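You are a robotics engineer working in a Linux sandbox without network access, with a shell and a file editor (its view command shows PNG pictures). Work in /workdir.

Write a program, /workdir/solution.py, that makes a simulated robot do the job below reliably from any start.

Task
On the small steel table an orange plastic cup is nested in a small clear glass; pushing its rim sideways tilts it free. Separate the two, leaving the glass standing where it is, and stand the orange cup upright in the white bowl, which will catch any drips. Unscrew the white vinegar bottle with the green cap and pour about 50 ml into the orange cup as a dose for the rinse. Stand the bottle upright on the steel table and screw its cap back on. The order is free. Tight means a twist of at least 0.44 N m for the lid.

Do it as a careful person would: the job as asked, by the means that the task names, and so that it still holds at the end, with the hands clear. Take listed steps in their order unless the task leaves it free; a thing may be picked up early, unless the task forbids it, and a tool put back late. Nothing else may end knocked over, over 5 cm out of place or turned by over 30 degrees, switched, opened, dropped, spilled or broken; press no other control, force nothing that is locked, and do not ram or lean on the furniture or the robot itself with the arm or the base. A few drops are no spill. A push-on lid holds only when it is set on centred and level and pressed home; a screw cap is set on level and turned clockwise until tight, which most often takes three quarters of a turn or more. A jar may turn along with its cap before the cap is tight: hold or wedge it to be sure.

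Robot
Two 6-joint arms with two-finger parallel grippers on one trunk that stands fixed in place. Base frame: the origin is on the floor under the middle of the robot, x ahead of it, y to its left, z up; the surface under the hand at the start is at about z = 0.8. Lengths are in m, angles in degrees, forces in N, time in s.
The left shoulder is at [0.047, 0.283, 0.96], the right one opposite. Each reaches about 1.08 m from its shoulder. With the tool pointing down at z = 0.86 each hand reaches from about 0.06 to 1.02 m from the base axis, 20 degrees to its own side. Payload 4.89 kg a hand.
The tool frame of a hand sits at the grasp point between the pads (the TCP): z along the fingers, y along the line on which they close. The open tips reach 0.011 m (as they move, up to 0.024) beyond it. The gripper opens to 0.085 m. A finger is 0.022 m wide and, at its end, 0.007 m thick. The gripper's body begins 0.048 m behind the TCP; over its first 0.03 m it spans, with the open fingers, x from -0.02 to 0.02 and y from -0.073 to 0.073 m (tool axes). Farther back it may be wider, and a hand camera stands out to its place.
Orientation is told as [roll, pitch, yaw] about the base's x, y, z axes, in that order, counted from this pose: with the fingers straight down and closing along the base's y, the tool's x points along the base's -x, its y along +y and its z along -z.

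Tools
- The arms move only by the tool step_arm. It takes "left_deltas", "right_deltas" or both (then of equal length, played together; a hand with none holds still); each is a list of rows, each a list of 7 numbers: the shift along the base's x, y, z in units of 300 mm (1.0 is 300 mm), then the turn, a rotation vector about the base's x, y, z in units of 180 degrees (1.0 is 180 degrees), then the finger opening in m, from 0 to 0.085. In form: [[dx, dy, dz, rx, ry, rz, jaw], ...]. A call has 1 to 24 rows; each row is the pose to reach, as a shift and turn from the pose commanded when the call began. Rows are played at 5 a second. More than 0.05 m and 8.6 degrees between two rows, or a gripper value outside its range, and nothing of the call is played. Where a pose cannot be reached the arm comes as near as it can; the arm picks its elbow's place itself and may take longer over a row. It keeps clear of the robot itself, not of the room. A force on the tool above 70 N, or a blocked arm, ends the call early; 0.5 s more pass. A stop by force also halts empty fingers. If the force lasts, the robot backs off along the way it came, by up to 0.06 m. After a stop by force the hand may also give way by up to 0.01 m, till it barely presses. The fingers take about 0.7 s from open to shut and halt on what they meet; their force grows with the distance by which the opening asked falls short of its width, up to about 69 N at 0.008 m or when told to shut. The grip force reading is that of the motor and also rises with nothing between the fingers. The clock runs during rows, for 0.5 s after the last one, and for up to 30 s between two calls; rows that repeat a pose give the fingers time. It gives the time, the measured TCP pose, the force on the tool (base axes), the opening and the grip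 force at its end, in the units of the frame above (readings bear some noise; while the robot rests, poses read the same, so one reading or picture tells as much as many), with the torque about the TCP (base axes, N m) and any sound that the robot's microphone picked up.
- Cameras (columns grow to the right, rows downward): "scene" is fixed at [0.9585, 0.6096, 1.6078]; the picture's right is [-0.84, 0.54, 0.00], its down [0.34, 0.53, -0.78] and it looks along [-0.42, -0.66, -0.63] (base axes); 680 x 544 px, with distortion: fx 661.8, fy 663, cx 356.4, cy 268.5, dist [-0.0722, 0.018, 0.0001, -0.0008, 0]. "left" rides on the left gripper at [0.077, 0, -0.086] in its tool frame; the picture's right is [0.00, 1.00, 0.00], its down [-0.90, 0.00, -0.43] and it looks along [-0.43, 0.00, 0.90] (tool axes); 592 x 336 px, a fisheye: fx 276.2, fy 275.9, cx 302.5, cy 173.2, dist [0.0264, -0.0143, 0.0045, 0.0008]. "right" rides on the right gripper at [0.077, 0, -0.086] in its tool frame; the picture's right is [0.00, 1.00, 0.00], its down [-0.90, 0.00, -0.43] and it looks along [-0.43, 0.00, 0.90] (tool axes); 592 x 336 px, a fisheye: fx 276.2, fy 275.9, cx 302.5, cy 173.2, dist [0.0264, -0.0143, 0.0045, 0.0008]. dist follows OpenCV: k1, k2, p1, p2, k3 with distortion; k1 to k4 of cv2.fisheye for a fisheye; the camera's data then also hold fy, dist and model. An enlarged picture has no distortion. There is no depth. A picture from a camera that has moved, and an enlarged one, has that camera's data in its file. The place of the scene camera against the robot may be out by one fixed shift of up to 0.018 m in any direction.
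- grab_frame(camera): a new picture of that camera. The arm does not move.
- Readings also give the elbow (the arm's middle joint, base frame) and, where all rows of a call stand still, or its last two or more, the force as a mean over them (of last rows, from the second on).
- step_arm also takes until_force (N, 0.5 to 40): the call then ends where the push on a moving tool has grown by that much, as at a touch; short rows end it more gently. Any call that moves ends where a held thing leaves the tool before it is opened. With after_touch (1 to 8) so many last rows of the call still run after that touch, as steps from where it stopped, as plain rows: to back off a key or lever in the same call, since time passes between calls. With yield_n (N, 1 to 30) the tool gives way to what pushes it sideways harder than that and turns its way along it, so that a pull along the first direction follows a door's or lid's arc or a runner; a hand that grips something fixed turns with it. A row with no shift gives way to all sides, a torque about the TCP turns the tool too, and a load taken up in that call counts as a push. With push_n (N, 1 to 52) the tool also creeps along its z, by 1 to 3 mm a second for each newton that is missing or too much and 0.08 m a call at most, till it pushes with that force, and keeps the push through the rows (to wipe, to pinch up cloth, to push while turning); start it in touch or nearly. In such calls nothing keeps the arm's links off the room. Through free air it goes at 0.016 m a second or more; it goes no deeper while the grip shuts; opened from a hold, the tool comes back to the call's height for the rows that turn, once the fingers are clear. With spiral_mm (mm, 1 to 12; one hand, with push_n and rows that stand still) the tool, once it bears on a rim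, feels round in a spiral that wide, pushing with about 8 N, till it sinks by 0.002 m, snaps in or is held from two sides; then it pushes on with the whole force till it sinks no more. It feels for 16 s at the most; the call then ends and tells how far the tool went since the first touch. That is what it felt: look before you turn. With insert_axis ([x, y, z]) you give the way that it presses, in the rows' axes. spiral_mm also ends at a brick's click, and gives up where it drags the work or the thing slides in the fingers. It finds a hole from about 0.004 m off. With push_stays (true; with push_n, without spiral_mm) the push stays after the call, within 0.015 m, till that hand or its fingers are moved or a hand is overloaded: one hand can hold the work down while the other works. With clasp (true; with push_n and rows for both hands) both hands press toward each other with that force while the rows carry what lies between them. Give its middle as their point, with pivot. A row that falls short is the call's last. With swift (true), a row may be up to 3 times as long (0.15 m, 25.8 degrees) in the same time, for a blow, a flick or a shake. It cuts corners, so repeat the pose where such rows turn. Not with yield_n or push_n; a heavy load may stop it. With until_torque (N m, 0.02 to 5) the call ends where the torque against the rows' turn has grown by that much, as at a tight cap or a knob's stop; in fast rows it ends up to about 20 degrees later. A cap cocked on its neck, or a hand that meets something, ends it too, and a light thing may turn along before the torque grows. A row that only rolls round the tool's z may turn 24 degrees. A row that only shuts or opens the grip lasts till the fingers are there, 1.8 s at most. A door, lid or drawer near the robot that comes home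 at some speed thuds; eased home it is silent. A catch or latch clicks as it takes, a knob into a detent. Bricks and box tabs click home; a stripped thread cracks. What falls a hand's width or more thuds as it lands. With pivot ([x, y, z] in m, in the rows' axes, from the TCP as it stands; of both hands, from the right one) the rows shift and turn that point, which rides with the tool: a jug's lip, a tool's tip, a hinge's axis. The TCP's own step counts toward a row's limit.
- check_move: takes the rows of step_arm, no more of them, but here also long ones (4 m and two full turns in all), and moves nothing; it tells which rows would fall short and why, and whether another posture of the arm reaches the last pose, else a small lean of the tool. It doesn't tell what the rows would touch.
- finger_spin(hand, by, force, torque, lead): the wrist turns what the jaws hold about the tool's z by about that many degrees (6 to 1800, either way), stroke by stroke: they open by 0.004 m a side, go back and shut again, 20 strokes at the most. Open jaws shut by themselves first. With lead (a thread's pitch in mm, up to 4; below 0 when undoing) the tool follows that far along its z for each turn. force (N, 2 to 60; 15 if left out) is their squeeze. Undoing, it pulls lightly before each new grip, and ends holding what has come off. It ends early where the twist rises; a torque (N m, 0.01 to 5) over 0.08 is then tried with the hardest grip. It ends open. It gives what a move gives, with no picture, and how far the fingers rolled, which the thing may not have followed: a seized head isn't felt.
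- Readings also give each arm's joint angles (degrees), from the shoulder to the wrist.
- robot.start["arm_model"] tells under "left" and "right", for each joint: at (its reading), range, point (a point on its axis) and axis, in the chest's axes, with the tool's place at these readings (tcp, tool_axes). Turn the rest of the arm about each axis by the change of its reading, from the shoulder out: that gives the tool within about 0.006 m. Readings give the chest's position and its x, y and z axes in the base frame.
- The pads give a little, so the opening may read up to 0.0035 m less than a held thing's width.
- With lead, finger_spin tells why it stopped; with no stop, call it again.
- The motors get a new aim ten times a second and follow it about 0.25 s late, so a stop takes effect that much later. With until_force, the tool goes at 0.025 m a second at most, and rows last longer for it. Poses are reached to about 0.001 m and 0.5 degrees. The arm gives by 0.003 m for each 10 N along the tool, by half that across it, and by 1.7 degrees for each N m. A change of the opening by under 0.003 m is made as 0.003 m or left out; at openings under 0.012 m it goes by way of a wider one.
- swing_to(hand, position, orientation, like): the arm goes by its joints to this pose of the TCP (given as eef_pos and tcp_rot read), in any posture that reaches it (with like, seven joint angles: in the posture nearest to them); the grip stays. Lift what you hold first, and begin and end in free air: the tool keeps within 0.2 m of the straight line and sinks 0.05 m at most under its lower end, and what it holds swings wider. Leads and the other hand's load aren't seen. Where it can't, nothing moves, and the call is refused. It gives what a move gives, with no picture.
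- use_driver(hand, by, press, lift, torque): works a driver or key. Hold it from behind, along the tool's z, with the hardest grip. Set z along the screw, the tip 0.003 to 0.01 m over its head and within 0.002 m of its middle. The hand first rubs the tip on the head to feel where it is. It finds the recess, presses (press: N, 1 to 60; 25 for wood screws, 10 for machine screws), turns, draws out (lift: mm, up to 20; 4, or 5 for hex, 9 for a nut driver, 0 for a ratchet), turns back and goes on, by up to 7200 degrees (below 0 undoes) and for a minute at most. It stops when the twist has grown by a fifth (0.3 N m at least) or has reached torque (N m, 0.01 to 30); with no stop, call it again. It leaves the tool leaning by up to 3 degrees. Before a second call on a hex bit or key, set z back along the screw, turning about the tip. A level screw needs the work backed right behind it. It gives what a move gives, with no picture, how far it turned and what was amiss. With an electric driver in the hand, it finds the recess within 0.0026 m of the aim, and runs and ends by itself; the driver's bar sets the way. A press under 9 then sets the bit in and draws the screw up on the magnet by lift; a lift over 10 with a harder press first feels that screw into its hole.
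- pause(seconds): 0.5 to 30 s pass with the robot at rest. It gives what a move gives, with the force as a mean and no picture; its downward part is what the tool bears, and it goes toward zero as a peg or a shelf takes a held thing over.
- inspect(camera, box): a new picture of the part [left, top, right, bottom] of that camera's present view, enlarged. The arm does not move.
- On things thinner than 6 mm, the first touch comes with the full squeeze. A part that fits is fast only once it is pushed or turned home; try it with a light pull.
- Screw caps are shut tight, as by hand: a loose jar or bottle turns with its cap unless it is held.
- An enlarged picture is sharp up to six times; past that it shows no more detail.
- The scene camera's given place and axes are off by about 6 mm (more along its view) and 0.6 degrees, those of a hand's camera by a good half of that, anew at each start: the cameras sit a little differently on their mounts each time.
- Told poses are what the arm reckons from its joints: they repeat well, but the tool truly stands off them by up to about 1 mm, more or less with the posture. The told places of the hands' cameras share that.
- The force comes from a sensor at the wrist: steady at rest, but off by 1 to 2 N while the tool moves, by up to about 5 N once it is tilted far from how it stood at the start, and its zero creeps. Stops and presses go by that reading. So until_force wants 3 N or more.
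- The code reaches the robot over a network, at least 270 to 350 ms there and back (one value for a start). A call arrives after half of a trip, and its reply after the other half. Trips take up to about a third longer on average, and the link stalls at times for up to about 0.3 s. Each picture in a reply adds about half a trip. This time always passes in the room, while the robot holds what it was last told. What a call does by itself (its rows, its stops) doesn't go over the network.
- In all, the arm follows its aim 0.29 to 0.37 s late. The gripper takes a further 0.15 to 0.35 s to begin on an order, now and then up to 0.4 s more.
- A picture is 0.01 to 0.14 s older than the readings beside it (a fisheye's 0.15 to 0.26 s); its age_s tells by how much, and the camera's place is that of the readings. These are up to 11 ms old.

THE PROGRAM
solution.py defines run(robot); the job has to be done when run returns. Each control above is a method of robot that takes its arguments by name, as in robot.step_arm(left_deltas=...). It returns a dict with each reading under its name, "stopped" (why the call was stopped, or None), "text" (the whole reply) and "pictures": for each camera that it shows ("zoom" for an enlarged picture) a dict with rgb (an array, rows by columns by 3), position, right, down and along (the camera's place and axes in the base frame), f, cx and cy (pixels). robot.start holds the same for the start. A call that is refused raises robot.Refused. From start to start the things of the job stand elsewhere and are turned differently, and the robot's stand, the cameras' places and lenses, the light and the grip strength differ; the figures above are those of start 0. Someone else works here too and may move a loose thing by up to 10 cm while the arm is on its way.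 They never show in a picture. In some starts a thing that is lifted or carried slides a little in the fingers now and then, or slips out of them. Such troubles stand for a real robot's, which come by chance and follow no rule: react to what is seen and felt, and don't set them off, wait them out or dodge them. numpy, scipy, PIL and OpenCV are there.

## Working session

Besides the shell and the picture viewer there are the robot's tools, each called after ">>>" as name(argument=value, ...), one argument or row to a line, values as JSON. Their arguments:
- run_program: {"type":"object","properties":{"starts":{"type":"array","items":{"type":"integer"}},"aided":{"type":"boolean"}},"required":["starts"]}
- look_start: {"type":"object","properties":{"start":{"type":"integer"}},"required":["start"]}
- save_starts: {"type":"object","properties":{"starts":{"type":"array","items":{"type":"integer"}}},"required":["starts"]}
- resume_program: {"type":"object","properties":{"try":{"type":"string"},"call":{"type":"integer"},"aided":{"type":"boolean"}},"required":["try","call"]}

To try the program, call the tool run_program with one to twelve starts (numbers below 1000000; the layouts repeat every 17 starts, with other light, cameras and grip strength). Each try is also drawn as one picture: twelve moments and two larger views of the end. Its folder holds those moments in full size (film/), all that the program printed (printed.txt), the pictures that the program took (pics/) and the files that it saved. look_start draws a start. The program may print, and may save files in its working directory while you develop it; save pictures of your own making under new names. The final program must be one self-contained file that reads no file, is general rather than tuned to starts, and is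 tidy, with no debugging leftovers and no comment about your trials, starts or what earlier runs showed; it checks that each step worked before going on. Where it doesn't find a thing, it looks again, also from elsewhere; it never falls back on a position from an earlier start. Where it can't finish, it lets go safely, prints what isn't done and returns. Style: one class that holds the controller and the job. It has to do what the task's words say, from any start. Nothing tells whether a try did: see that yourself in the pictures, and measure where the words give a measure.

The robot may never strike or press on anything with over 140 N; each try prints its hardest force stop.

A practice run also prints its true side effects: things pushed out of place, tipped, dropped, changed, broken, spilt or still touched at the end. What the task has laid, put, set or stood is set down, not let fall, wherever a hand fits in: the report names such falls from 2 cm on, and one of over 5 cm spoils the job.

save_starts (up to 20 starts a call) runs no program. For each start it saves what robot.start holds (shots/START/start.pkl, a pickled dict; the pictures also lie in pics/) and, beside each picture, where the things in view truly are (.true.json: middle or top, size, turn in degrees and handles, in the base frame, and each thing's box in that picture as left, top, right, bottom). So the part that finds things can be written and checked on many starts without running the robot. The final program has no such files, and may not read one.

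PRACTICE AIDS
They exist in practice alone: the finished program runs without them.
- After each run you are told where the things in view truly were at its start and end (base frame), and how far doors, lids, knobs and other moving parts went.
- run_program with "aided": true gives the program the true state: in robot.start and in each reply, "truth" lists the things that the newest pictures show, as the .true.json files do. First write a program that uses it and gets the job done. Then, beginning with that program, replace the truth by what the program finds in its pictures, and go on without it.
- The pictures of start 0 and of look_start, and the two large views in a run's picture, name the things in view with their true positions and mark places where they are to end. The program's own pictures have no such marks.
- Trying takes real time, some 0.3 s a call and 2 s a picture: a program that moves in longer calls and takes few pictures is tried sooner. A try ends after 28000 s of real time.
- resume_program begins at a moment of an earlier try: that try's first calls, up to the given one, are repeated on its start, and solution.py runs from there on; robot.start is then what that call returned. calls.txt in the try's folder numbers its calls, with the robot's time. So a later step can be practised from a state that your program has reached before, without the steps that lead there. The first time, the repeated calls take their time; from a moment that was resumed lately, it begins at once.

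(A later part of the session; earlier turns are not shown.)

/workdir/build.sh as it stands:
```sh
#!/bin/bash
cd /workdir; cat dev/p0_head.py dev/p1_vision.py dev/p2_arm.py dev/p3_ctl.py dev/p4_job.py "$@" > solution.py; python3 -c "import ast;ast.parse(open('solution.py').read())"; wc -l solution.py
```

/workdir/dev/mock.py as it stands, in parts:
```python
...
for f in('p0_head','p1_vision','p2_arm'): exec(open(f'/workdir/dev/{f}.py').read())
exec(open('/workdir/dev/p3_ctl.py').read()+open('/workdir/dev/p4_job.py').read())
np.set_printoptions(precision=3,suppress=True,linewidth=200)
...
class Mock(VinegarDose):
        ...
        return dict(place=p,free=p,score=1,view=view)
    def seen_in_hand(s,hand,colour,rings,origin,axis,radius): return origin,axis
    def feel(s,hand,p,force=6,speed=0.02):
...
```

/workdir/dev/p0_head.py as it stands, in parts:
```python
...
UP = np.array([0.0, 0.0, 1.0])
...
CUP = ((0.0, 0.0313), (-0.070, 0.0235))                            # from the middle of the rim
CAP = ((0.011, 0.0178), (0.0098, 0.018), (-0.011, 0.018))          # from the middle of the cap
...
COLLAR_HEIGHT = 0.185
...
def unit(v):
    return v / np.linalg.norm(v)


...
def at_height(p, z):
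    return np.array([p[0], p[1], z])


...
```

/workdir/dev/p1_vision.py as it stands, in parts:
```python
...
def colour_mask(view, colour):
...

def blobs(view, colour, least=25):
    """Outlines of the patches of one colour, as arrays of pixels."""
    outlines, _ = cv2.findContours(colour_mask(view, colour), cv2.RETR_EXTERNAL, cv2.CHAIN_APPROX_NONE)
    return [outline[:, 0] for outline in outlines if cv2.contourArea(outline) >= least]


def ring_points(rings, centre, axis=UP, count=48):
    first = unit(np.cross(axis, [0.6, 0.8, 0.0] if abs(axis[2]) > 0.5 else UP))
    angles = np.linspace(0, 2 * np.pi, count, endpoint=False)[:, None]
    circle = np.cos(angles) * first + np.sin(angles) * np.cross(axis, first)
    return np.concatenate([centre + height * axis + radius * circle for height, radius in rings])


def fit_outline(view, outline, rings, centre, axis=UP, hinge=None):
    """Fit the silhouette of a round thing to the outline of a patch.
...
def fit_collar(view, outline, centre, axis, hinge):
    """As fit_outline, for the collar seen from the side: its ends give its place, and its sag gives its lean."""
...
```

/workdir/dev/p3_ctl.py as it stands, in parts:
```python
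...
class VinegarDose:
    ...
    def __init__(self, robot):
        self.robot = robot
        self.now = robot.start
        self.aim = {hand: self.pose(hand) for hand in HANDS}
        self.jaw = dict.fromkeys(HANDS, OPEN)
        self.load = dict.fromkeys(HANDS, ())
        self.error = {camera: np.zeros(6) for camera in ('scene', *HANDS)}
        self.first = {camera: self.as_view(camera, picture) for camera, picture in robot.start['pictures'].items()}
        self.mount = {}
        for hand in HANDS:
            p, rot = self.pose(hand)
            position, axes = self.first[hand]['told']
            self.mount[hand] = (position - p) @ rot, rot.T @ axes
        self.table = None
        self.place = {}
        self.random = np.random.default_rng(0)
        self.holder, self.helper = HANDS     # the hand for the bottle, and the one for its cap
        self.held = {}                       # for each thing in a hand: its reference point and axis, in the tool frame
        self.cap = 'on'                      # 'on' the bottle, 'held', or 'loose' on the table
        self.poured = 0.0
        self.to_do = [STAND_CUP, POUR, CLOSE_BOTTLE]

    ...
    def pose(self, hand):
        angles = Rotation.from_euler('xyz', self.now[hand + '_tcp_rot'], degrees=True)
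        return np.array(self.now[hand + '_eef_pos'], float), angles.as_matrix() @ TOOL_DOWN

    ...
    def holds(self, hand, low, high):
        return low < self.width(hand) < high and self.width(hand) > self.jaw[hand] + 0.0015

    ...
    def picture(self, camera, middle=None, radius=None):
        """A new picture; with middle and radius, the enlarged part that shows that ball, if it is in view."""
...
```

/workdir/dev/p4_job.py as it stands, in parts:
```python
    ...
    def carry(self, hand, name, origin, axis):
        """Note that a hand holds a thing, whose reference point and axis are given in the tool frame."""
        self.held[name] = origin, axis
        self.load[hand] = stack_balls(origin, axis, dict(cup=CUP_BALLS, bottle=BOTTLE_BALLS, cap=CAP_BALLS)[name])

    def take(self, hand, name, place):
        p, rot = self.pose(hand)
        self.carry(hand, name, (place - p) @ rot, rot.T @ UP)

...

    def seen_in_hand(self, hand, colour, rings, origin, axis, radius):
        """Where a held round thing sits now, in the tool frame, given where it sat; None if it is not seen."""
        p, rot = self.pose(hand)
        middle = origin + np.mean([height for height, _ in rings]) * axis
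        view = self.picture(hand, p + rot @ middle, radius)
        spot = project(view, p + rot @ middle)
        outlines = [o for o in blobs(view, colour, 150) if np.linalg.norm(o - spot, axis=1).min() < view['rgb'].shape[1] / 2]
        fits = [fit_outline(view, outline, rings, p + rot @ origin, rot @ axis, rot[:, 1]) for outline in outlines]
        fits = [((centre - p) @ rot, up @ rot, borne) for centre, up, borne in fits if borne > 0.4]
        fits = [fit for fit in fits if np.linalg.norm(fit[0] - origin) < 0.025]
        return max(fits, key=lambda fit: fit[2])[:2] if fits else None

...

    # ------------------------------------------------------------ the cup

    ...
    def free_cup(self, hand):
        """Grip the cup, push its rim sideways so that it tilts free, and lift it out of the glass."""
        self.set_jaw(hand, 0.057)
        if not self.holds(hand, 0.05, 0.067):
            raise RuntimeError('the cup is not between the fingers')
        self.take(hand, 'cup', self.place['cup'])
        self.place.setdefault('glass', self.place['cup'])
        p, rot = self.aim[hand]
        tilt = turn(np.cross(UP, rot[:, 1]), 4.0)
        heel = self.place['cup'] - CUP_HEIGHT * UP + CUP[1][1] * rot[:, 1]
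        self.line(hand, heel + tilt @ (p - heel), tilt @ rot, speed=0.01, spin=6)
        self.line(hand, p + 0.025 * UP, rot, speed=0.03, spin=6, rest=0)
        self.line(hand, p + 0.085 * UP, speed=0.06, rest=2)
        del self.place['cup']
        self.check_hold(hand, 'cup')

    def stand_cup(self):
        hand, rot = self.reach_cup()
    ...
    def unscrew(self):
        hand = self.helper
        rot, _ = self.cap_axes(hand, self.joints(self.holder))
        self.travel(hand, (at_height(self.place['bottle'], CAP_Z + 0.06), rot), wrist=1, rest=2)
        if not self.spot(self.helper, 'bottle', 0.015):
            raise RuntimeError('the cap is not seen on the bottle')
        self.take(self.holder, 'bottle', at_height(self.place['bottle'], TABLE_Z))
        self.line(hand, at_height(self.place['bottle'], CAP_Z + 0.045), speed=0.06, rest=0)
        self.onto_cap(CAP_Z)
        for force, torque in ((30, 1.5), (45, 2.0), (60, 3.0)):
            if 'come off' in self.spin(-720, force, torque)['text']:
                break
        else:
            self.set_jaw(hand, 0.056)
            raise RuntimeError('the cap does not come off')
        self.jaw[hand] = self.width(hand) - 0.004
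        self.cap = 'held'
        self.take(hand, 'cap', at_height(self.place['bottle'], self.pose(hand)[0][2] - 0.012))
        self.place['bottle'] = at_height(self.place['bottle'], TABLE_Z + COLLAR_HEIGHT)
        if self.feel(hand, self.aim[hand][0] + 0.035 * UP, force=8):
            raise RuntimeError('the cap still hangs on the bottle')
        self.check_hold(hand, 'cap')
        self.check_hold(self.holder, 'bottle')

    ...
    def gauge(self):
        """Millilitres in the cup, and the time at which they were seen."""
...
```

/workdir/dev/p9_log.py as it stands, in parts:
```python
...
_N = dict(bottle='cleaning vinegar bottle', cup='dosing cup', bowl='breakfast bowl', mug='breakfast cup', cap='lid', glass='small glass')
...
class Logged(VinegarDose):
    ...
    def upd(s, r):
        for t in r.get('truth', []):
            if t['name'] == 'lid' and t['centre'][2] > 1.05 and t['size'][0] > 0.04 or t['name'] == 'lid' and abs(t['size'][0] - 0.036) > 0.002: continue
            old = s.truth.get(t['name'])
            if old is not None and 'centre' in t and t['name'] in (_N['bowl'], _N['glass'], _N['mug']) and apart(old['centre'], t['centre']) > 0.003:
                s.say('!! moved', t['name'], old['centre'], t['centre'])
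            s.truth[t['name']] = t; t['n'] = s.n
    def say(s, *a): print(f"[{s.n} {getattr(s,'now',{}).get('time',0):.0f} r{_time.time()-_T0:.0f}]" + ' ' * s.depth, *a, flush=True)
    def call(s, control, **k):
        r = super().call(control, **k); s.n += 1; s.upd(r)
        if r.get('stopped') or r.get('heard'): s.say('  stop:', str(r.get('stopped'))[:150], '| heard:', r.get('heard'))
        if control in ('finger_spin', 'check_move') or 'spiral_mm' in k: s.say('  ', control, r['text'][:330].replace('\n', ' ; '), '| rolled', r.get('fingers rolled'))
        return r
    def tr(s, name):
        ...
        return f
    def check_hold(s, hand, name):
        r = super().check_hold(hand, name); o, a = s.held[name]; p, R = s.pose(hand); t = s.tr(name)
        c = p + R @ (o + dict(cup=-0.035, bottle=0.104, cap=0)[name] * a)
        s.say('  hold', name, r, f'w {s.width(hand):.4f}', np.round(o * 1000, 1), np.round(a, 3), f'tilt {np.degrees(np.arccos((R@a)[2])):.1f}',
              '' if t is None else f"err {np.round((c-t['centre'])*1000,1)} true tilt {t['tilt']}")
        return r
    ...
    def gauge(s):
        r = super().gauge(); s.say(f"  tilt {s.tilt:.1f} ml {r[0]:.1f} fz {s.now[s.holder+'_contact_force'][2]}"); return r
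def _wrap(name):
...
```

View /tmp/m.png

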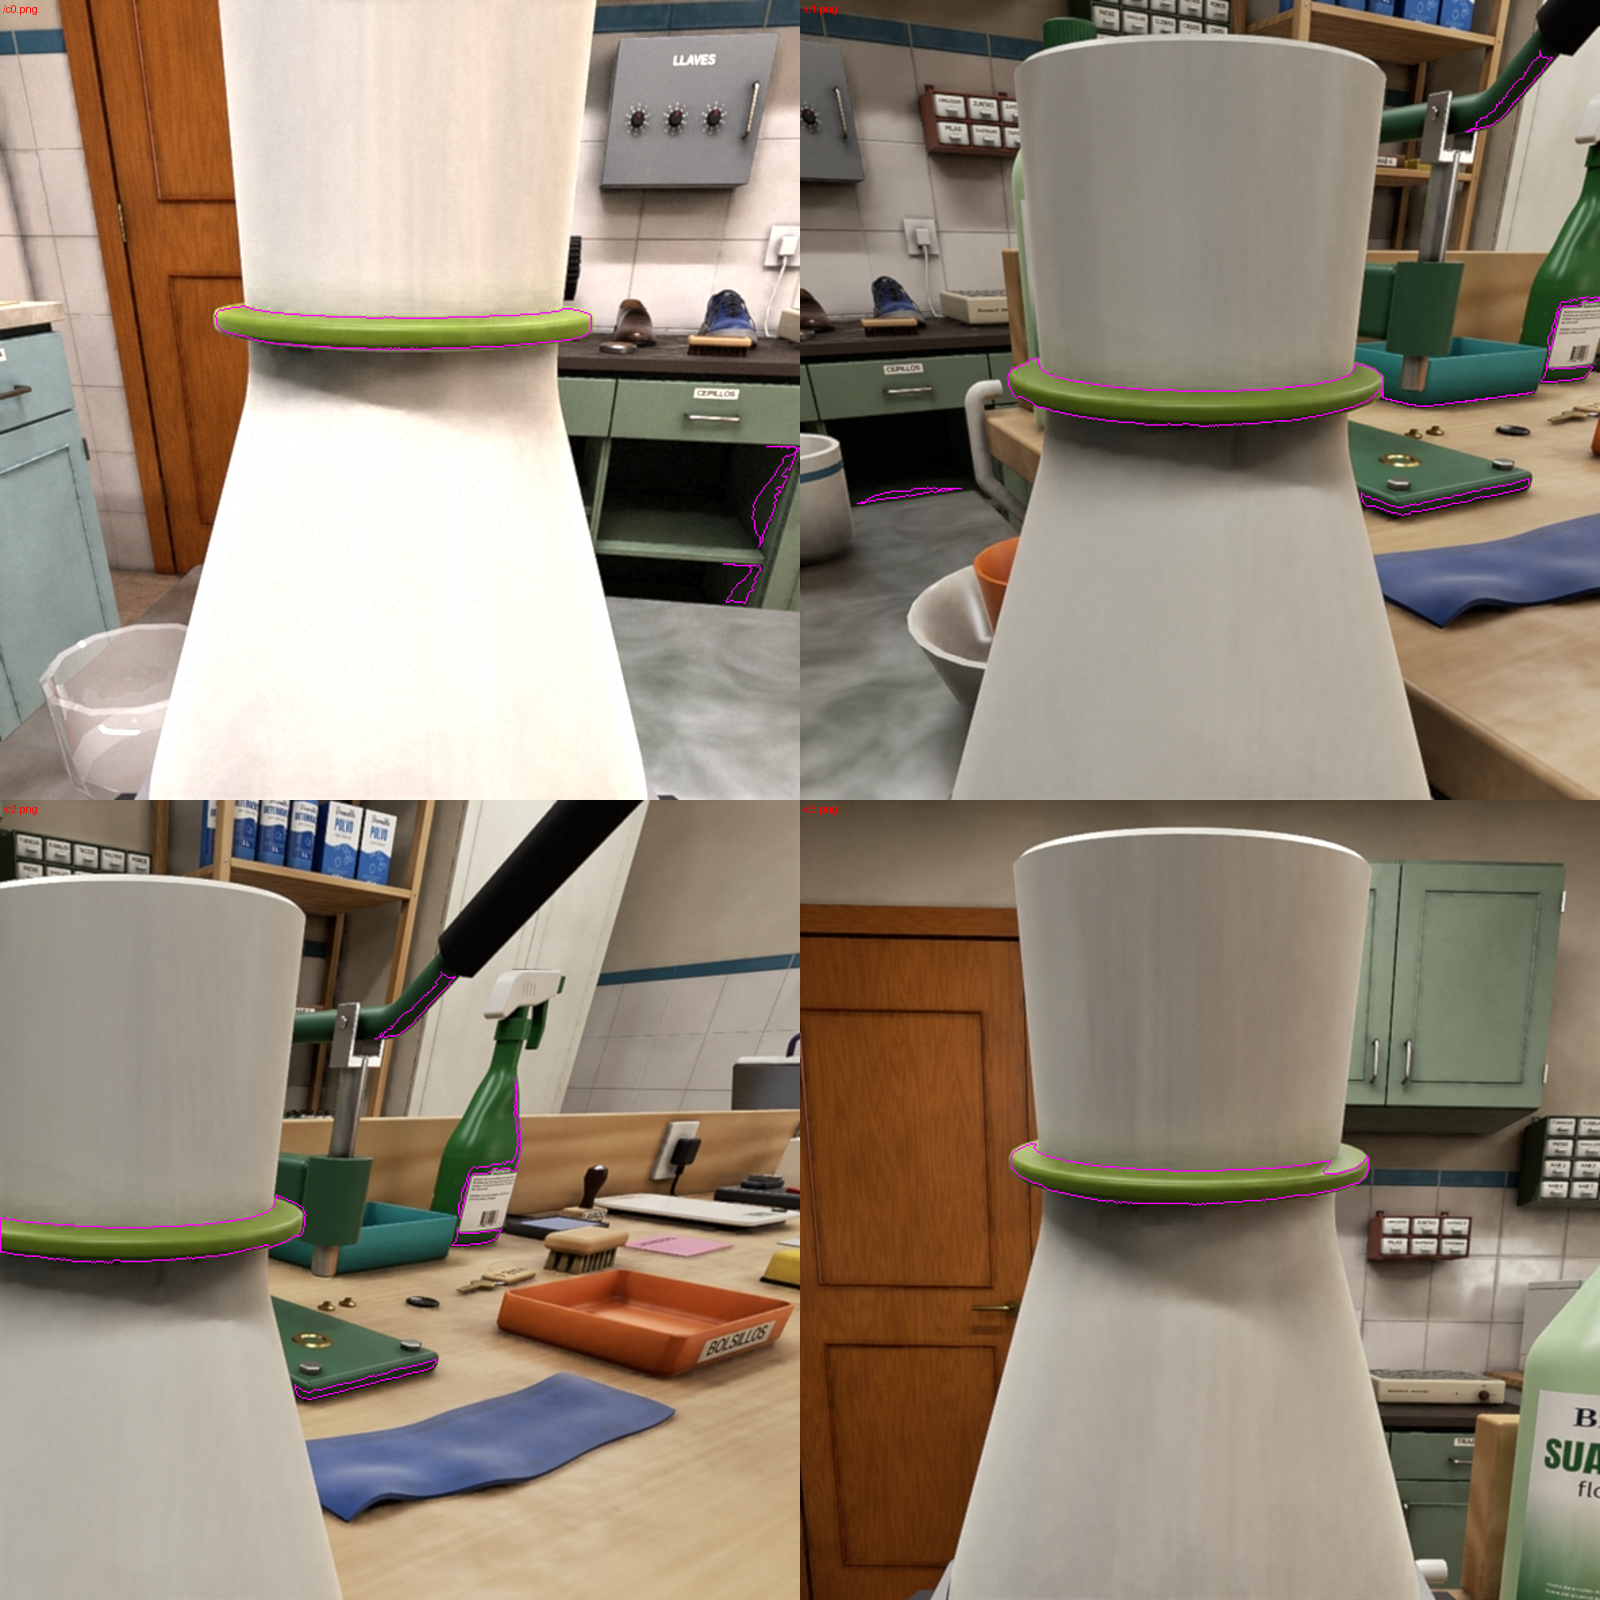

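```bash
cd /workdir && cat > sub.py <<'EOF'
def sub(f,a,b):
    f='/workdir/dev/'+f; s=open(f).read(); assert s.count(a)==1,(f,s.count(a),a); open(f,'w').write(s.replace(a,b))
def cut(f,start,end,b):
    f='/workdir/dev/'+f; s=open(f).read(); i=s.index(start); j=s.index(end,i+1) if end else len(s); open(f,'w').write(s[:i]+b+s[j:])
EOF
python3 - <<'EOF'
from sub import *
cut('p1_vision.py','def blobs(','def ring_points','''def blobs(view, colour, least=25, thinnest=1):
    """Outlines of the patches of one colour, as arrays of pixels."""
    brush = cv2.getStructuringElement(cv2.MORPH_ELLIPSE, (thinnest, thinnest))
    mask = cv2.morphologyEx(colour_mask(view, colour), cv2.MORPH_OPEN, brush)
    outlines, _ = cv2.findContours(mask, cv2.RETR_EXTERNAL, cv2.CHAIN_APPROX_NONE)
    return [outline[:, 0] for outline in outlines if cv2.contourArea(outline) >= least]


''')
cut('p4_job.py','    def seen_in_hand(','    # ------------------------------------------------------------ the cup','''    def seen_in_hand(self, hand, name):
        """A held thing's reference point and axis in the tool frame, as the hand's camera shows them; or None."""
        p, rot = self.pose(hand)
        origin, axis = self.held[name]
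        rise = COLLAR_HEIGHT * (name == 'bottle')
        centre, up = p + rot @ (origin + rise * axis), rot @ axis
        view = self.picture(hand, *((centre - 0.03 * up, 0.062) if name == 'cup' else (centre, 0.034)))
        if name == 'bottle':
            fits = [fit_collar(view, outline, centre, up, rot[:, 1]) for outline in blobs(view, 'green', 2000, 9)]
        else:
            colour, rings = ('orange', CUP) if name == 'cup' else ('green', CAP)
            fits = [fit_outline(view, outline, rings, centre, up, rot[:, 1]) for outline in blobs(view, colour, 15000, 9)]
        fits = [(borne, (middle - p) @ rot, lean @ rot) for middle, lean, borne in fits
                if borne > 0.6 and np.linalg.norm(middle - centre) < 0.025 and abs((middle - centre) @ rot[:, 1]) < 0.008]
        if not fits:
            return None
        _, middle, lean = max(fits, key=lambda fit: fit[0])
        return middle - rise * lean, lean

    def check_hold(self, hand, name):
        """Make sure that the hand still holds the thing, and see whether it has slid in the fingers."""
        low, high = dict(cup=(0.05, 0.067), bottle=(0.058, 0.07), cap=(0.03, 0.04))[name]
        if not self.holds(hand, low, high):
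            raise RuntimeError(f'the {name} has slipped out of the fingers')
        seen = self.seen_in_hand(hand, name)
        if seen is None or name == 'cup':
            return False
        origin, axis = self.held[name]
        bias = self.bias.setdefault(name, (seen[0] - origin, seen[1] - axis))
        self.carry(hand, name, seen[0] - bias[0], unit(seen[1] - bias[1]))
        return True

''')
sub('p4_job.py','''        p, rot = self.pose(hand)
        self.carry(hand, name, (place - p) @ rot, rot.T @ UP)
''','''        p, rot = self.pose(hand)
        self.bias.pop(name, None)
        self.carry(hand, name, (place - p) @ rot, rot.T @ UP)
''')
sub('p3_ctl.py','''        self.cap = 'on'  ''','''        self.bias = {}                       # how far the hand's camera is out on each of these
        self.cap = 'on'  ''')
sub('p4_job.py','''        self.take(hand, 'cap', at_height(self.place['bottle'], self.pose(hand)[0][2] - 0.012))
''','''        self.take(hand, 'cap', self.pose(hand)[0] - 0.012 * UP)
        self.check_hold(hand, 'cap')
        self.check_hold(self.holder, 'bottle')
''')
sub('p4_job.py','''        self.place.setdefault('glass', self.place['cup'])
''','''        self.check_hold(hand, 'cup')
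        self.place.setdefault('glass', self.place['cup'])
''')
sub('p9_log.py','''    def check_hold(s, hand, name):''','''    def picture(s, *a, **k):
        s.last = super().picture(*a, **k); return s.last
    def dump(s, tag, **k):
        import pickle
        v = dict(s.last); v['rgb'] = cv2.imencode('.png', v['rgb'])[1]
        pickle.dump(dict(view=v, truth={n: s.truth.get(m) for n, m in _N.items()}, n=s.n, now={a: b for a, b in s.now.items() if a not in ('pictures', 'truth')}, error=dict(s.error), place=dict(s.place), **k), open(f'd{s.n:03d}_{tag}.pkl', 'wb'))
    def seen_in_hand(s, hand, name):
        r = super().seen_in_hand(hand, name); s.dump(name, pose=s.pose(hand), held=s.held[name], seen=r); return r
    def check_hold(s, hand, name):''')
sub('p9_log.py','''        r = super().gauge(); s.say(''','''        r = super().gauge(); s.dump('gauge', tilt=s.tilt, ml=r[0]); s.say(''')
sub('p9_log.py','''f"err {np.round((c-t['centre'])*1000,1)} true tilt {t['tilt']}")''','''f"err {np.round((c-t['centre'])*1000,1)} true tilt {t['tilt']} true in tool {np.round((t['centre']-p)@R*1000,1)}")''')
sub('p9_log.py','''if t['name'] == 'lid' and t['centre'][2] > 1.05 and t['size'][0] > 0.04 or t['name'] == 'lid' and abs(t['size'][0] - 0.036) > 0.002: continue''','''if t['name'] == 'lid' and t['centre'][0] > 0.8 and abs(t['centre'][2] - 1.11) < 0.03: continue''')
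sub('p9_log.py',"r['text'][:330].replace('\\n', ' ; ')","{a: b for a, b in r.items() if not a.startswith(('left', 'right', 'chest')) and a not in ('text', 'truth', 'pictures', 'stopped')}, r[s.helper + '_eef_pos'], r[s.helper + '_width'], s.truth.get('lid', {}).get('centre')")
EOF
sed -i 's/    def seen_in_hand(s,hand,colour,rings,origin,axis,radius): return origin,axis/    def seen_in_hand(s,hand,name): return s.held[name]/' dev/mock.py
export OMP_NUM_THREADS=1; (python3 dev/mock.py 0 1 2 3 4 5 6 7 8 > /tmp/a.txt & python3 dev/mock.py 9 10 11 12 13 14 15 16 > /tmp/b.txt; wait); cat /tmp/a.txt /tmp/b.txt
```

```text
0 None  B [0.593 0.033] W [0.426 0.132] C [0.74 0.16] ok | cup:l lean 0 bot:l w-1 az 10 dip 5 (2.1s) to 75 az 5 | t 287 calls 135 cpu 4
1 None  B [0.316 0.163] W [0.582 0.14 ] C [0.74  0.211] ok | cup:l lean 0 bot:l w1 az -110 dip 5 (1.9s) to 315 az -115 | t 278 calls 132 cpu 3
2 None  B [ 0.362 -0.109] W [ 0.592 -0.169] C [0.74  0.002] ok | cup:l lean 0 bot:l w-1 az -50 dip 5 (1.3s) to 270 az -20 | t 284 calls 136 cpu 3
3 None  B [0.438 0.035] W [0.569 0.072] C [ 0.79 -0.08] ok | cup:r lean 0 bot:l w-1 az -10 dip 5 (1.7s) to 60 az -10 | t 292 calls 138 cpu 3
4 None  B [0.281 0.167] W [ 0.453 -0.075] C [0.656 0.07 ] FAIL there is no room to pour @ pour>bring_bottle>bring_bottle | cup:l lean 0 bot:r w1 az -180 dip 5 (1.4s) | t 147 calls 65 cpu 4
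5 None  B [ 0.373 -0.097] W [0.727 0.081] C [ 0.79  -0.105] ok | cup:r lean 0 bot:l w-1 az -50 dip 5 (1.0s) to 45 az -25 | t 295 calls 139 cpu 2
6 None  B [0.477 0.018] W [0.433 0.203] C [0.739 0.07 ] ok | cup:l lean 0 bot:l w1 az -140 dip 5 (1.5s) to 270 az -160 | t 283 calls 135 cpu 3
7 None  B [ 0.496 -0.111] W [0.669 0.105] C [ 0.74  -0.045] ok | cup:r lean 0 bot:l w-1 az -30 dip 5 (1.7s) to 60 az -10 | t 292 calls 139 cpu 3
8 None  B [ 0.435 -0.047] W [ 0.579 -0.105] C [ 0.754 -0.03 ] ok | cup:l lean 0 bot:l w-1 az -50 dip 5 (1.2s) to 255 az -35 | t 281 calls 135 cpu 3
9 None  B [ 0.533 -0.152] W [0.422 0.065] C [ 0.761 -0.03 ] ok | cup:l lean 0 bot:l w-1 az -10 dip 5 (1.7s) to 60 az -10 | t 282 calls 134 cpu 4
10 None  B [0.473 0.13 ] W [0.624 0.015] C [0.79  0.151] ok | cup:l lean 0 bot:l w1 az -140 dip 5 (1.1s) to 300 az -130 | t 273 calls 132 cpu 2
11 None  B [0.583 0.119] W [0.414 0.079] C [ 0.78 -0.03] ok | cup:r lean 0 bot:l w1 az -130 dip 5 (1.5s) to 255 az -175 | t 291 calls 135 cpu 3
12 None  B [0.49  0.187] W [0.487 0.04 ] C [0.79  0.064] ok | cup:l lean 0 bot:l w1 az -120 dip 5 (1.6s) to 300 az -130 | t 281 calls 135 cpu 3
13 None  B [0.557 0.101] W [ 0.459 -0.031] C [ 0.79  -0.065] ok | cup:r lean 0 bot:l w1 az -140 dip 5 (1.5s) to 270 az -160 | t 282 calls 134 cpu 3
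14 None  B [0.448 0.207] W [0.601 0.055] C [0.74  0.104] ok | cup:l lean 0 bot:l w1 az -130 dip 5 (1.5s) to 300 az -130 | t 276 calls 132 cpu 3
15 None  B [0.485 0.24 ] W [ 0.586 -0.022] C [0.79 0.19] ok | cup:l lean 0 bot:l w1 az -130 dip 5 (1.8s) to 300 az -130 | t 279 calls 132 cpu 4
16 None  B [0.373 0.116] W [ 0.458 -0.025] C [0.676 0.02 ] ok | cup:l lean 0 bot:l w1 az -140 dip 5 (1.5s) to 300 az -130 | t 275 calls 133 cpu 3
```

```bash
cd /workdir && ./build.sh dev/p9_log.py
```

```text
1524 solution.py
```

>>> run_program(
  starts=[0,1,2,3],
  aided=true,
)

```text
start 0: the program ran to its end; ended at 192 s after 104 calls; force stops 0; side effects: open vinegar tipped; open vinegar is still touched; open vinegar/cap is still touched; picture: runs/015_start0/film.png
truly, at the start (base frame, m): dosing cup middle [0.74, 0.16, 0.843], turned 90.0 degrees; breakfast bowl middle [0.426, 0.132, 0.827], turned -150.0 degrees; cleaning vinegar bottle middle [0.593, 0.033, 0.904], turned 105.0 degrees; ware table top [0.6, 0.03, 0.8], turned 90.0 degrees; lid middle [0.593, 0.033, 1.0], turned 105.0 degrees; stud press lever middle [0.599, -0.38, 1.089], turned to -0.0 degrees (shut 0.0, open 19.0); press ram middle [0.64, -0.38, 0.991], slid to -0.0 (shut 0.0, open 0.042); small glass middle [0.74, 0.16, 0.825], turned 90.0 degrees; apron strap middle [0.498, -0.375, 0.862], its own corners [[0.536, -0.509, 0.861], [0.544, -0.249, 0.861], [0.473, -0.243, 0.861], [0.464, -0.501, 0.862]], 100% lying open
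truly, at the end (base frame, m): dosing cup middle [0.425, 0.134, 0.839], turned 71.0 degrees; breakfast bowl middle [0.426, 0.132, 0.827], turned -150.0 degrees; cleaning vinegar bottle middle [0.397, 0.03, 0.895], turned 143.0 degrees; ware table top [0.6, 0.03, 0.8], turned 90.0 degrees; lid middle [0.516, 0.096, 0.914], turned -132.0 degrees; small glass middle [0.74, 0.16, 0.825], turned 90.0 degrees; breakfast cup middle [0.86, 0.095, 0.838], turned 90.0 degrees; apron strap middle [0.498, -0.375, 0.862], its own corners [[0.536, -0.509, 0.861], [0.544, -0.249, 0.861], [0.473, -0.243, 0.861], [0.464, -0.501, 0.862]], 100% lying open
truly, parts that move: stud press lever turns from 0 (shut) to 19 (open) degrees: -0 at the start, -0 to -0 on the way, -0 at the end; press ram slides from 0 (shut) to 42 (open) mm: -0 at the start, -0 to -0 on the way, -0 at the end
83 r390]    see cup right 0.008 [0.4249 0.1327 0.874 ] sc 0.38 dz 0.0 err [-0.1 -1.3]
[94 183 r390]    tilt 70.8 ml 0.0 fz -0.9
[96 185 r401]    see cup right 0.008 [0.4249 0.1327 0.874 ] sc 0.35 dz 0.0 err [-0.1 -1.3]
[96 185 r401]    tilt 72.7 ml 0.0 fz -1.6
[98 186 r411]    see cup right 0.008 [0.4249 0.1327 0.874 ] sc 0.36 dz 0.0 err [-0.1 -1.3]
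[98 186 r411]    tilt 74.4 ml 0.0 fz -1.7
[100 188 r422]    see cup right 0.008 [0.4249 0.1327 0.874 ] sc 0.32 dz 0.0 err [-0.1 -1.3]
[100 188 r422]    tilt 76.1 ml 0.0 fz -1.4
[102 190 r435]    see cup right 0.008 [0.4249 0.1327 0.874 ] sc 0.31 dz 0.0 err [-0.1 -1.3]
[102 190 r435]    tilt 77.7 ml 0.0 fz -0.8
[104 192 r443]    see cup right 0.008 none
[104 192 r443]  raised RuntimeError('the cup has been moved')
CRASH RuntimeError('the cup has been moved') [('run', 1521), ('work', 1447), ('pour', 1346), ('gauge', 1509), ('gauge', 1327)]
............................................................................................................................................................................................................................................................................................................................................................................................................................................................................................................................................................................................................................................................................................................................................................................................................................................................................................................................................................................................................................................................................................................................................................................................................................................................................................................................................................................................................................................................................................................................................................
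END ['pour the dose', 'stand the bottle up and screw its cap tight'] poured 0.0 t 192 calls 104 cpu 10

start 1: the program ran to its end; ended at 197 s after 111 calls; force stops 0; side effects: open vinegar tipped; open vinegar is still touched; open vinegar/cap is still touched; picture: runs/015_start1/film.png
truly, at the start (base frame, m): dosing cup middle [0.74, 0.211, 0.843], turned 90.0 degrees; breakfast bowl middle [0.582, 0.14, 0.827], turned 32.0 degrees; cleaning vinegar bottle middle [0.316, 0.163, 0.904], turned 33.0 degrees; ware table top [0.6, 0.08, 0.8], turned 90.0 degrees; lid middle [0.316, 0.163, 1.0], turned 33.0 degrees; stud press lever middle [0.599, -0.33, 1.089], turned to -0.0 degrees (shut 0.0, open 19.0)
truly, at the end (base frame, m): dosing cup middle [0.585, 0.134, 0.839], turned 71.0 degrees; breakfast bowl middle [0.582, 0.14, 0.827], turned 32.0 degrees; cleaning vinegar bottle middle [0.534, 0.23, 0.906], turned 26.0 degrees; ware table top [0.6, 0.08, 0.8], turned 90.0 degrees; lid middle [0.573, 0.066, 0.92], turned 91.0 degrees; small glass middle [0.74, 0.211, 0.825], turned 90.0 degrees; breakfast cup middle [0.86, 0.145, 0.838], turned 90.0 degrees; apron strap middle [0.498, -0.325, 0.862], its own corners [[0.536, -0.459, 0.861], [0.544, -0.199, 0.861], [0.473, -0.193, 0.861], [0.464, -0.451, 0.862]], 100% lying open; press ram middle [0.64, -0.33, 0.991], slid to -0.0 (shut 0.0, open 0.042); stud press lever middle [0.599, -0.33, 1.089], turned to -0.0 degrees (shut 0.0, open 19.0); softener bottle middle [0.89, -0.22, 0.989], turned -100.0 degrees
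truly, parts that move: stud press lever turns from 0 (shut) to 19 (open) degrees: -0 at the start, -0 to -0 on the way, -0 at the end; press ram slides from 0 (shut) to 42 (open) mm: -0 at the start, -0 to -0 on the way, -0 at the end
101 187 r465]    see cup right 0.008 [0.585  0.1348 0.874 ] sc 0.29 dz 0.0 err [0.  0.8]
[101 187 r466]    tilt 79.3 ml 0.0 fz -1.2
[103 189 r497]    see cup right 0.008 [0.585  0.1348 0.874 ] sc 0.29 dz 0.0 err [0.  0.8]
[103 189 r497]    tilt 80.9 ml 0.0 fz -1.1
[105 191 r521]    see cup right 0.008 [0.585  0.1348 0.874 ] sc 0.30 dz 0.0 err [0.  0.8]
[105 191 r521]    tilt 82.5 ml 0.0 fz -1.6
[107 192 r539]    see cup right 0.008 [0.585  0.1348 0.874 ] sc 0.29 dz 0.0 err [0.  0.8]
[107 192 r539]    tilt 84.1 ml 0.0 fz -1.6
[109 194 r559]    see cup right 0.008 [0.585  0.1348 0.874 ] sc 0.26 dz 0.0 err [0.  0.8]
[109 194 r559]    tilt 85.7 ml 0.0 fz -1.5
[111 196 r587]    see cup right 0.008 none
[111 196 r587]  raised RuntimeError('the cup has been moved')
CRASH RuntimeError('the cup has been moved') [('run', 1521), ('work', 1447), ('pour', 1346), ('gauge', 1509), ('gauge', 1327)]
....................................................................................................................................................................................................................................................................................................................................................................................................................................................................................................................................................................................................................................................................................................................................................................................................................................................................................................................................................................................................................................................................................................................................................................................................................................................................................................................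........................................................................................................................................................................................................................................
END ['pour the dose', 'stand the bottle up and screw its cap tight'] poured 0.0 t 196 calls 111 cpu 10

start 2: the program ran to its end; ended at 213 s after 119 calls; force stops 0; side effects: open vinegar tipped; open vinegar is still touched; open vinegar/cap is still touched; picture: runs/015_start2/film.png
truly, at the start (base frame, m): dosing cup middle [0.74, 0.002, 0.843], turned 90.0 degrees; breakfast bowl middle [0.592, -0.169, 0.827], turned -157.0 degrees; cleaning vinegar bottle middle [0.362, -0.109, 0.904], turned -152.0 degrees; ware table top [0.6, -0.02, 0.8], turned 90.0 degrees; stud press lever middle [0.599, -0.43, 1.089], turned to -0.0 degrees (shut 0.0, open 19.0); press ram middle [0.64, -0.43, 0.991], slid to -0.0 (shut 0.0, open 0.042); lid middle [0.362, -0.109, 1.0], turned -152.0 degrees; apron strap middle [0.498, -0.425, 0.862], its own corners [[0.536, -0.559, 0.861], [0.544, -0.299, 0.861], [0.473, -0.293, 0.861], [0.464, -0.551, 0.862]], 100% lying open; small glass middle [0.74, 0.002, 0.825], turned 90.0 degrees
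truly, at the end (base frame, m): dosing cup middle [0.588, -0.163, 0.839], turned 76.0 degrees; breakfast bowl middle [0.592, -0.169, 0.827], turned -157.0 degrees; cleaning vinegar bottle middle [0.588, -0.058, 0.91], turned 179.0 degrees; ware table top [0.6, -0.02, 0.8], turned 90.0 degrees; lid middle [0.586, -0.243, 0.933], turned -49.0 degrees; small glass middle [0.74, 0.002, 0.825], turned 90.0 degrees; press ram middle [0.64, -0.43, 0.991], slid to -0.0 (shut 0.0, open 0.042); apron strap middle [0.498, -0.425, 0.862], its own corners [[0.536, -0.559, 0.861], [0.544, -0.299, 0.861], [0.473, -0.293, 0.861], [0.464, -0.551, 0.862]], 100% lying open; stud press lever middle [0.599, -0.43, 1.089], turned to -0.0 degrees (shut 0.0, open 19.0); breakfast cup middle [0.86, -0.064, 0.838], turned 90.0 degrees; softener bottle middle [0.89, -0.32, 0.989], turned -100.0 degrees; press stud middle [0.73, -0.535, 0.863], turned 90.0 degrees; press stud middle [0.73, -0.56, 0.863], turned 90.0 degrees; lid middle [0.89, -0.32, 1.11], turned -100.0 degrees; coat button middle [0.7, -0.62, 0.862], turned 90.0 degrees; descaling tablet middle [0.9, -0.49, 0.867], turned 90.0 degrees
truly, parts that move: stud press lever turns from 0 (shut) to 19 (open) degrees: -0 at the start, -0 to -0 on the way, -0 at the end; press ram slides from 0 (shut) to 42 (open) mm: -0 at the start, -0 to -0 on the way, -0 at the end
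right 0.008 [ 0.5872 -0.1626  0.874 ] sc 0.40 dz 0.0 err [-0.8  0.4]
[109 203 r483]    tilt 82.5 ml 0.0 fz -1.9
[111 205 r506]    see cup right 0.008 [ 0.5872 -0.1626  0.874 ] sc 0.36 dz 0.0 err [-0.8  0.4]
[111 205 r506]    tilt 84.1 ml 0.0 fz -2.0
[113 207 r528]    see cup right 0.008 [ 0.5872 -0.1626  0.874 ] sc 0.36 dz 0.0 err [-0.8  0.4]
[113 207 r528]    tilt 85.7 ml 0.0 fz -1.8
[115 209 r547]    see cup right 0.008 [ 0.5872 -0.1626  0.874 ] sc 0.35 dz 0.0 err [-0.8  0.4]
[115 209 r547]    tilt 87.3 ml 0.0 fz -2.1
[117 211 r568]    see cup right 0.008 [ 0.5868 -0.1626  0.874 ] sc 0.29 dz 0.0 err [-1.2  0.4]
[117 211 r568]    tilt 88.9 ml 0.0 fz -2.3
[119 212 r602]    see cup right 0.008 none
[119 212 r602]  raised RuntimeError('the cup has been moved')
CRASH RuntimeError('the cup has been moved') [('run', 1521), ('work', 1447), ('pour', 1346), ('gauge', 1509), ('gauge', 1327)]
............................................................................................................................................................................................................................................................................................................................................................................................................................................................................................................................................................................................................................................................................................................................................................................................................................................................................................................................................................................................................................................................................................................................................................................................................................................................................................................................................................................................................................................................................................................................................................
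END ['pour the dose', 'stand the bottle up and screw its cap tight'] poured 0.0 t 212 calls 119 cpu 10

start 3: the program ran to its end; ended at 208 s after 119 calls; force stops 0; side effects: open vinegar tipped; open vinegar is still touched; open vinegar/cap is still touched; picture: runs/015_start3/film.png
truly, at the start (base frame, m): dosing cup middle [0.79, -0.08, 0.843], turned 90.0 degrees; breakfast bowl middle [0.569, 0.072, 0.827], turned 179.0 degrees; cleaning vinegar bottle middle [0.438, 0.035, 0.904], turned -138.0 degrees; ware table top [0.65, -0.02, 0.8], turned 90.0 degrees; stud press lever middle [0.649, -0.43, 1.089], turned to -0.0 degrees (shut 0.0, open 19.0); lid middle [0.438, 0.035, 1.0], turned -138.0 degrees; press ram middle [0.69, -0.43, 0.991], slid to -0.0 (shut 0.0, open 0.042); apron strap middle [0.548, -0.425, 0.862], its own corners [[0.586, -0.559, 0.861], [0.594, -0.299, 0.861], [0.523, -0.293, 0.861], [0.514, -0.551, 0.862]], 100% lying open
truly, at the end (base frame, m): dosing cup middle [0.568, 0.072, 0.839], turned 105.0 degrees; breakfast bowl middle [0.569, 0.072, 0.827], turned 179.0 degrees; cleaning vinegar bottle middle [0.513, -0.022, 0.905], turned 154.0 degrees; ware table top [0.65, -0.02, 0.8], turned 90.0 degrees; lid middle [0.637, 0.017, 0.918], turned -65.0 degrees; small glass middle [0.79, -0.08, 0.825], turned 90.0 degrees; breakfast cup middle [0.91, -0.146, 0.838], turned 90.0 degrees; apron strap middle [0.548, -0.425, 0.862], its own corners [[0.586, -0.559, 0.861], [0.594, -0.299, 0.861], [0.523, -0.293, 0.861], [0.514, -0.551, 0.862]], 100% lying open; softener bottle middle [0.94, -0.32, 0.989], turned -100.0 degrees
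truly, parts that move: stud press lever turns from 0 (shut) to 19 (open) degrees: -0 at the start, -0 to -0 on the way, -0 at the end; press ram slides from 0 (shut) to 42 (open) mm: -0 at the start, -0 to -0 on the way, -0 at the end
82]    see cup right 0.008 [0.5681 0.0705 0.874 ] sc 0.39 dz 0.0 err [ 0.1 -1.5]
[109 198 r482]    tilt 79.3 ml 0.0 fz -2.0
[111 200 r506]    see cup right 0.008 [0.5681 0.0705 0.874 ] sc 0.37 dz 0.0 err [ 0.1 -1.5]
[111 200 r506]    tilt 80.9 ml 0.0 fz -2.8
[113 202 r528]    see cup right 0.008 [0.5681 0.0705 0.874 ] sc 0.36 dz 0.0 err [ 0.1 -1.5]
[113 202 r528]    tilt 82.5 ml 0.0 fz -2.5
[115 204 r547]    see cup right 0.008 [0.5681 0.0705 0.874 ] sc 0.33 dz 0.0 err [ 0.1 -1.5]
[115 204 r547]    tilt 84.1 ml 0.0 fz -2.6
[117 205 r567]    see cup right 0.008 [0.5686 0.0709 0.874 ] sc 0.37 dz 0.0 err [ 0.6 -1.1]
[117 205 r567]    tilt 85.7 ml 0.0 fz -2.5
[119 207 r589]    see cup right 0.008 none
[119 207 r589]  raised RuntimeError('the cup has been moved')
CRASH RuntimeError('the cup has been moved') [('run', 1521), ('work', 1447), ('pour', 1346), ('gauge', 1509), ('gauge', 1327)]
....................................................................................................................................................................................................................................................................................................................................................................................................................................................................................................................................................................................................................................................................................................................................................................................................................................................................................................................................................................................................................................................................................................................................................................................................................................................................................................................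........................................................................................................................................................................................................................................
END ['pour the dose', 'stand the bottle up and screw its cap tight'] poured 0.0 t 207 calls 119 cpu 11
```

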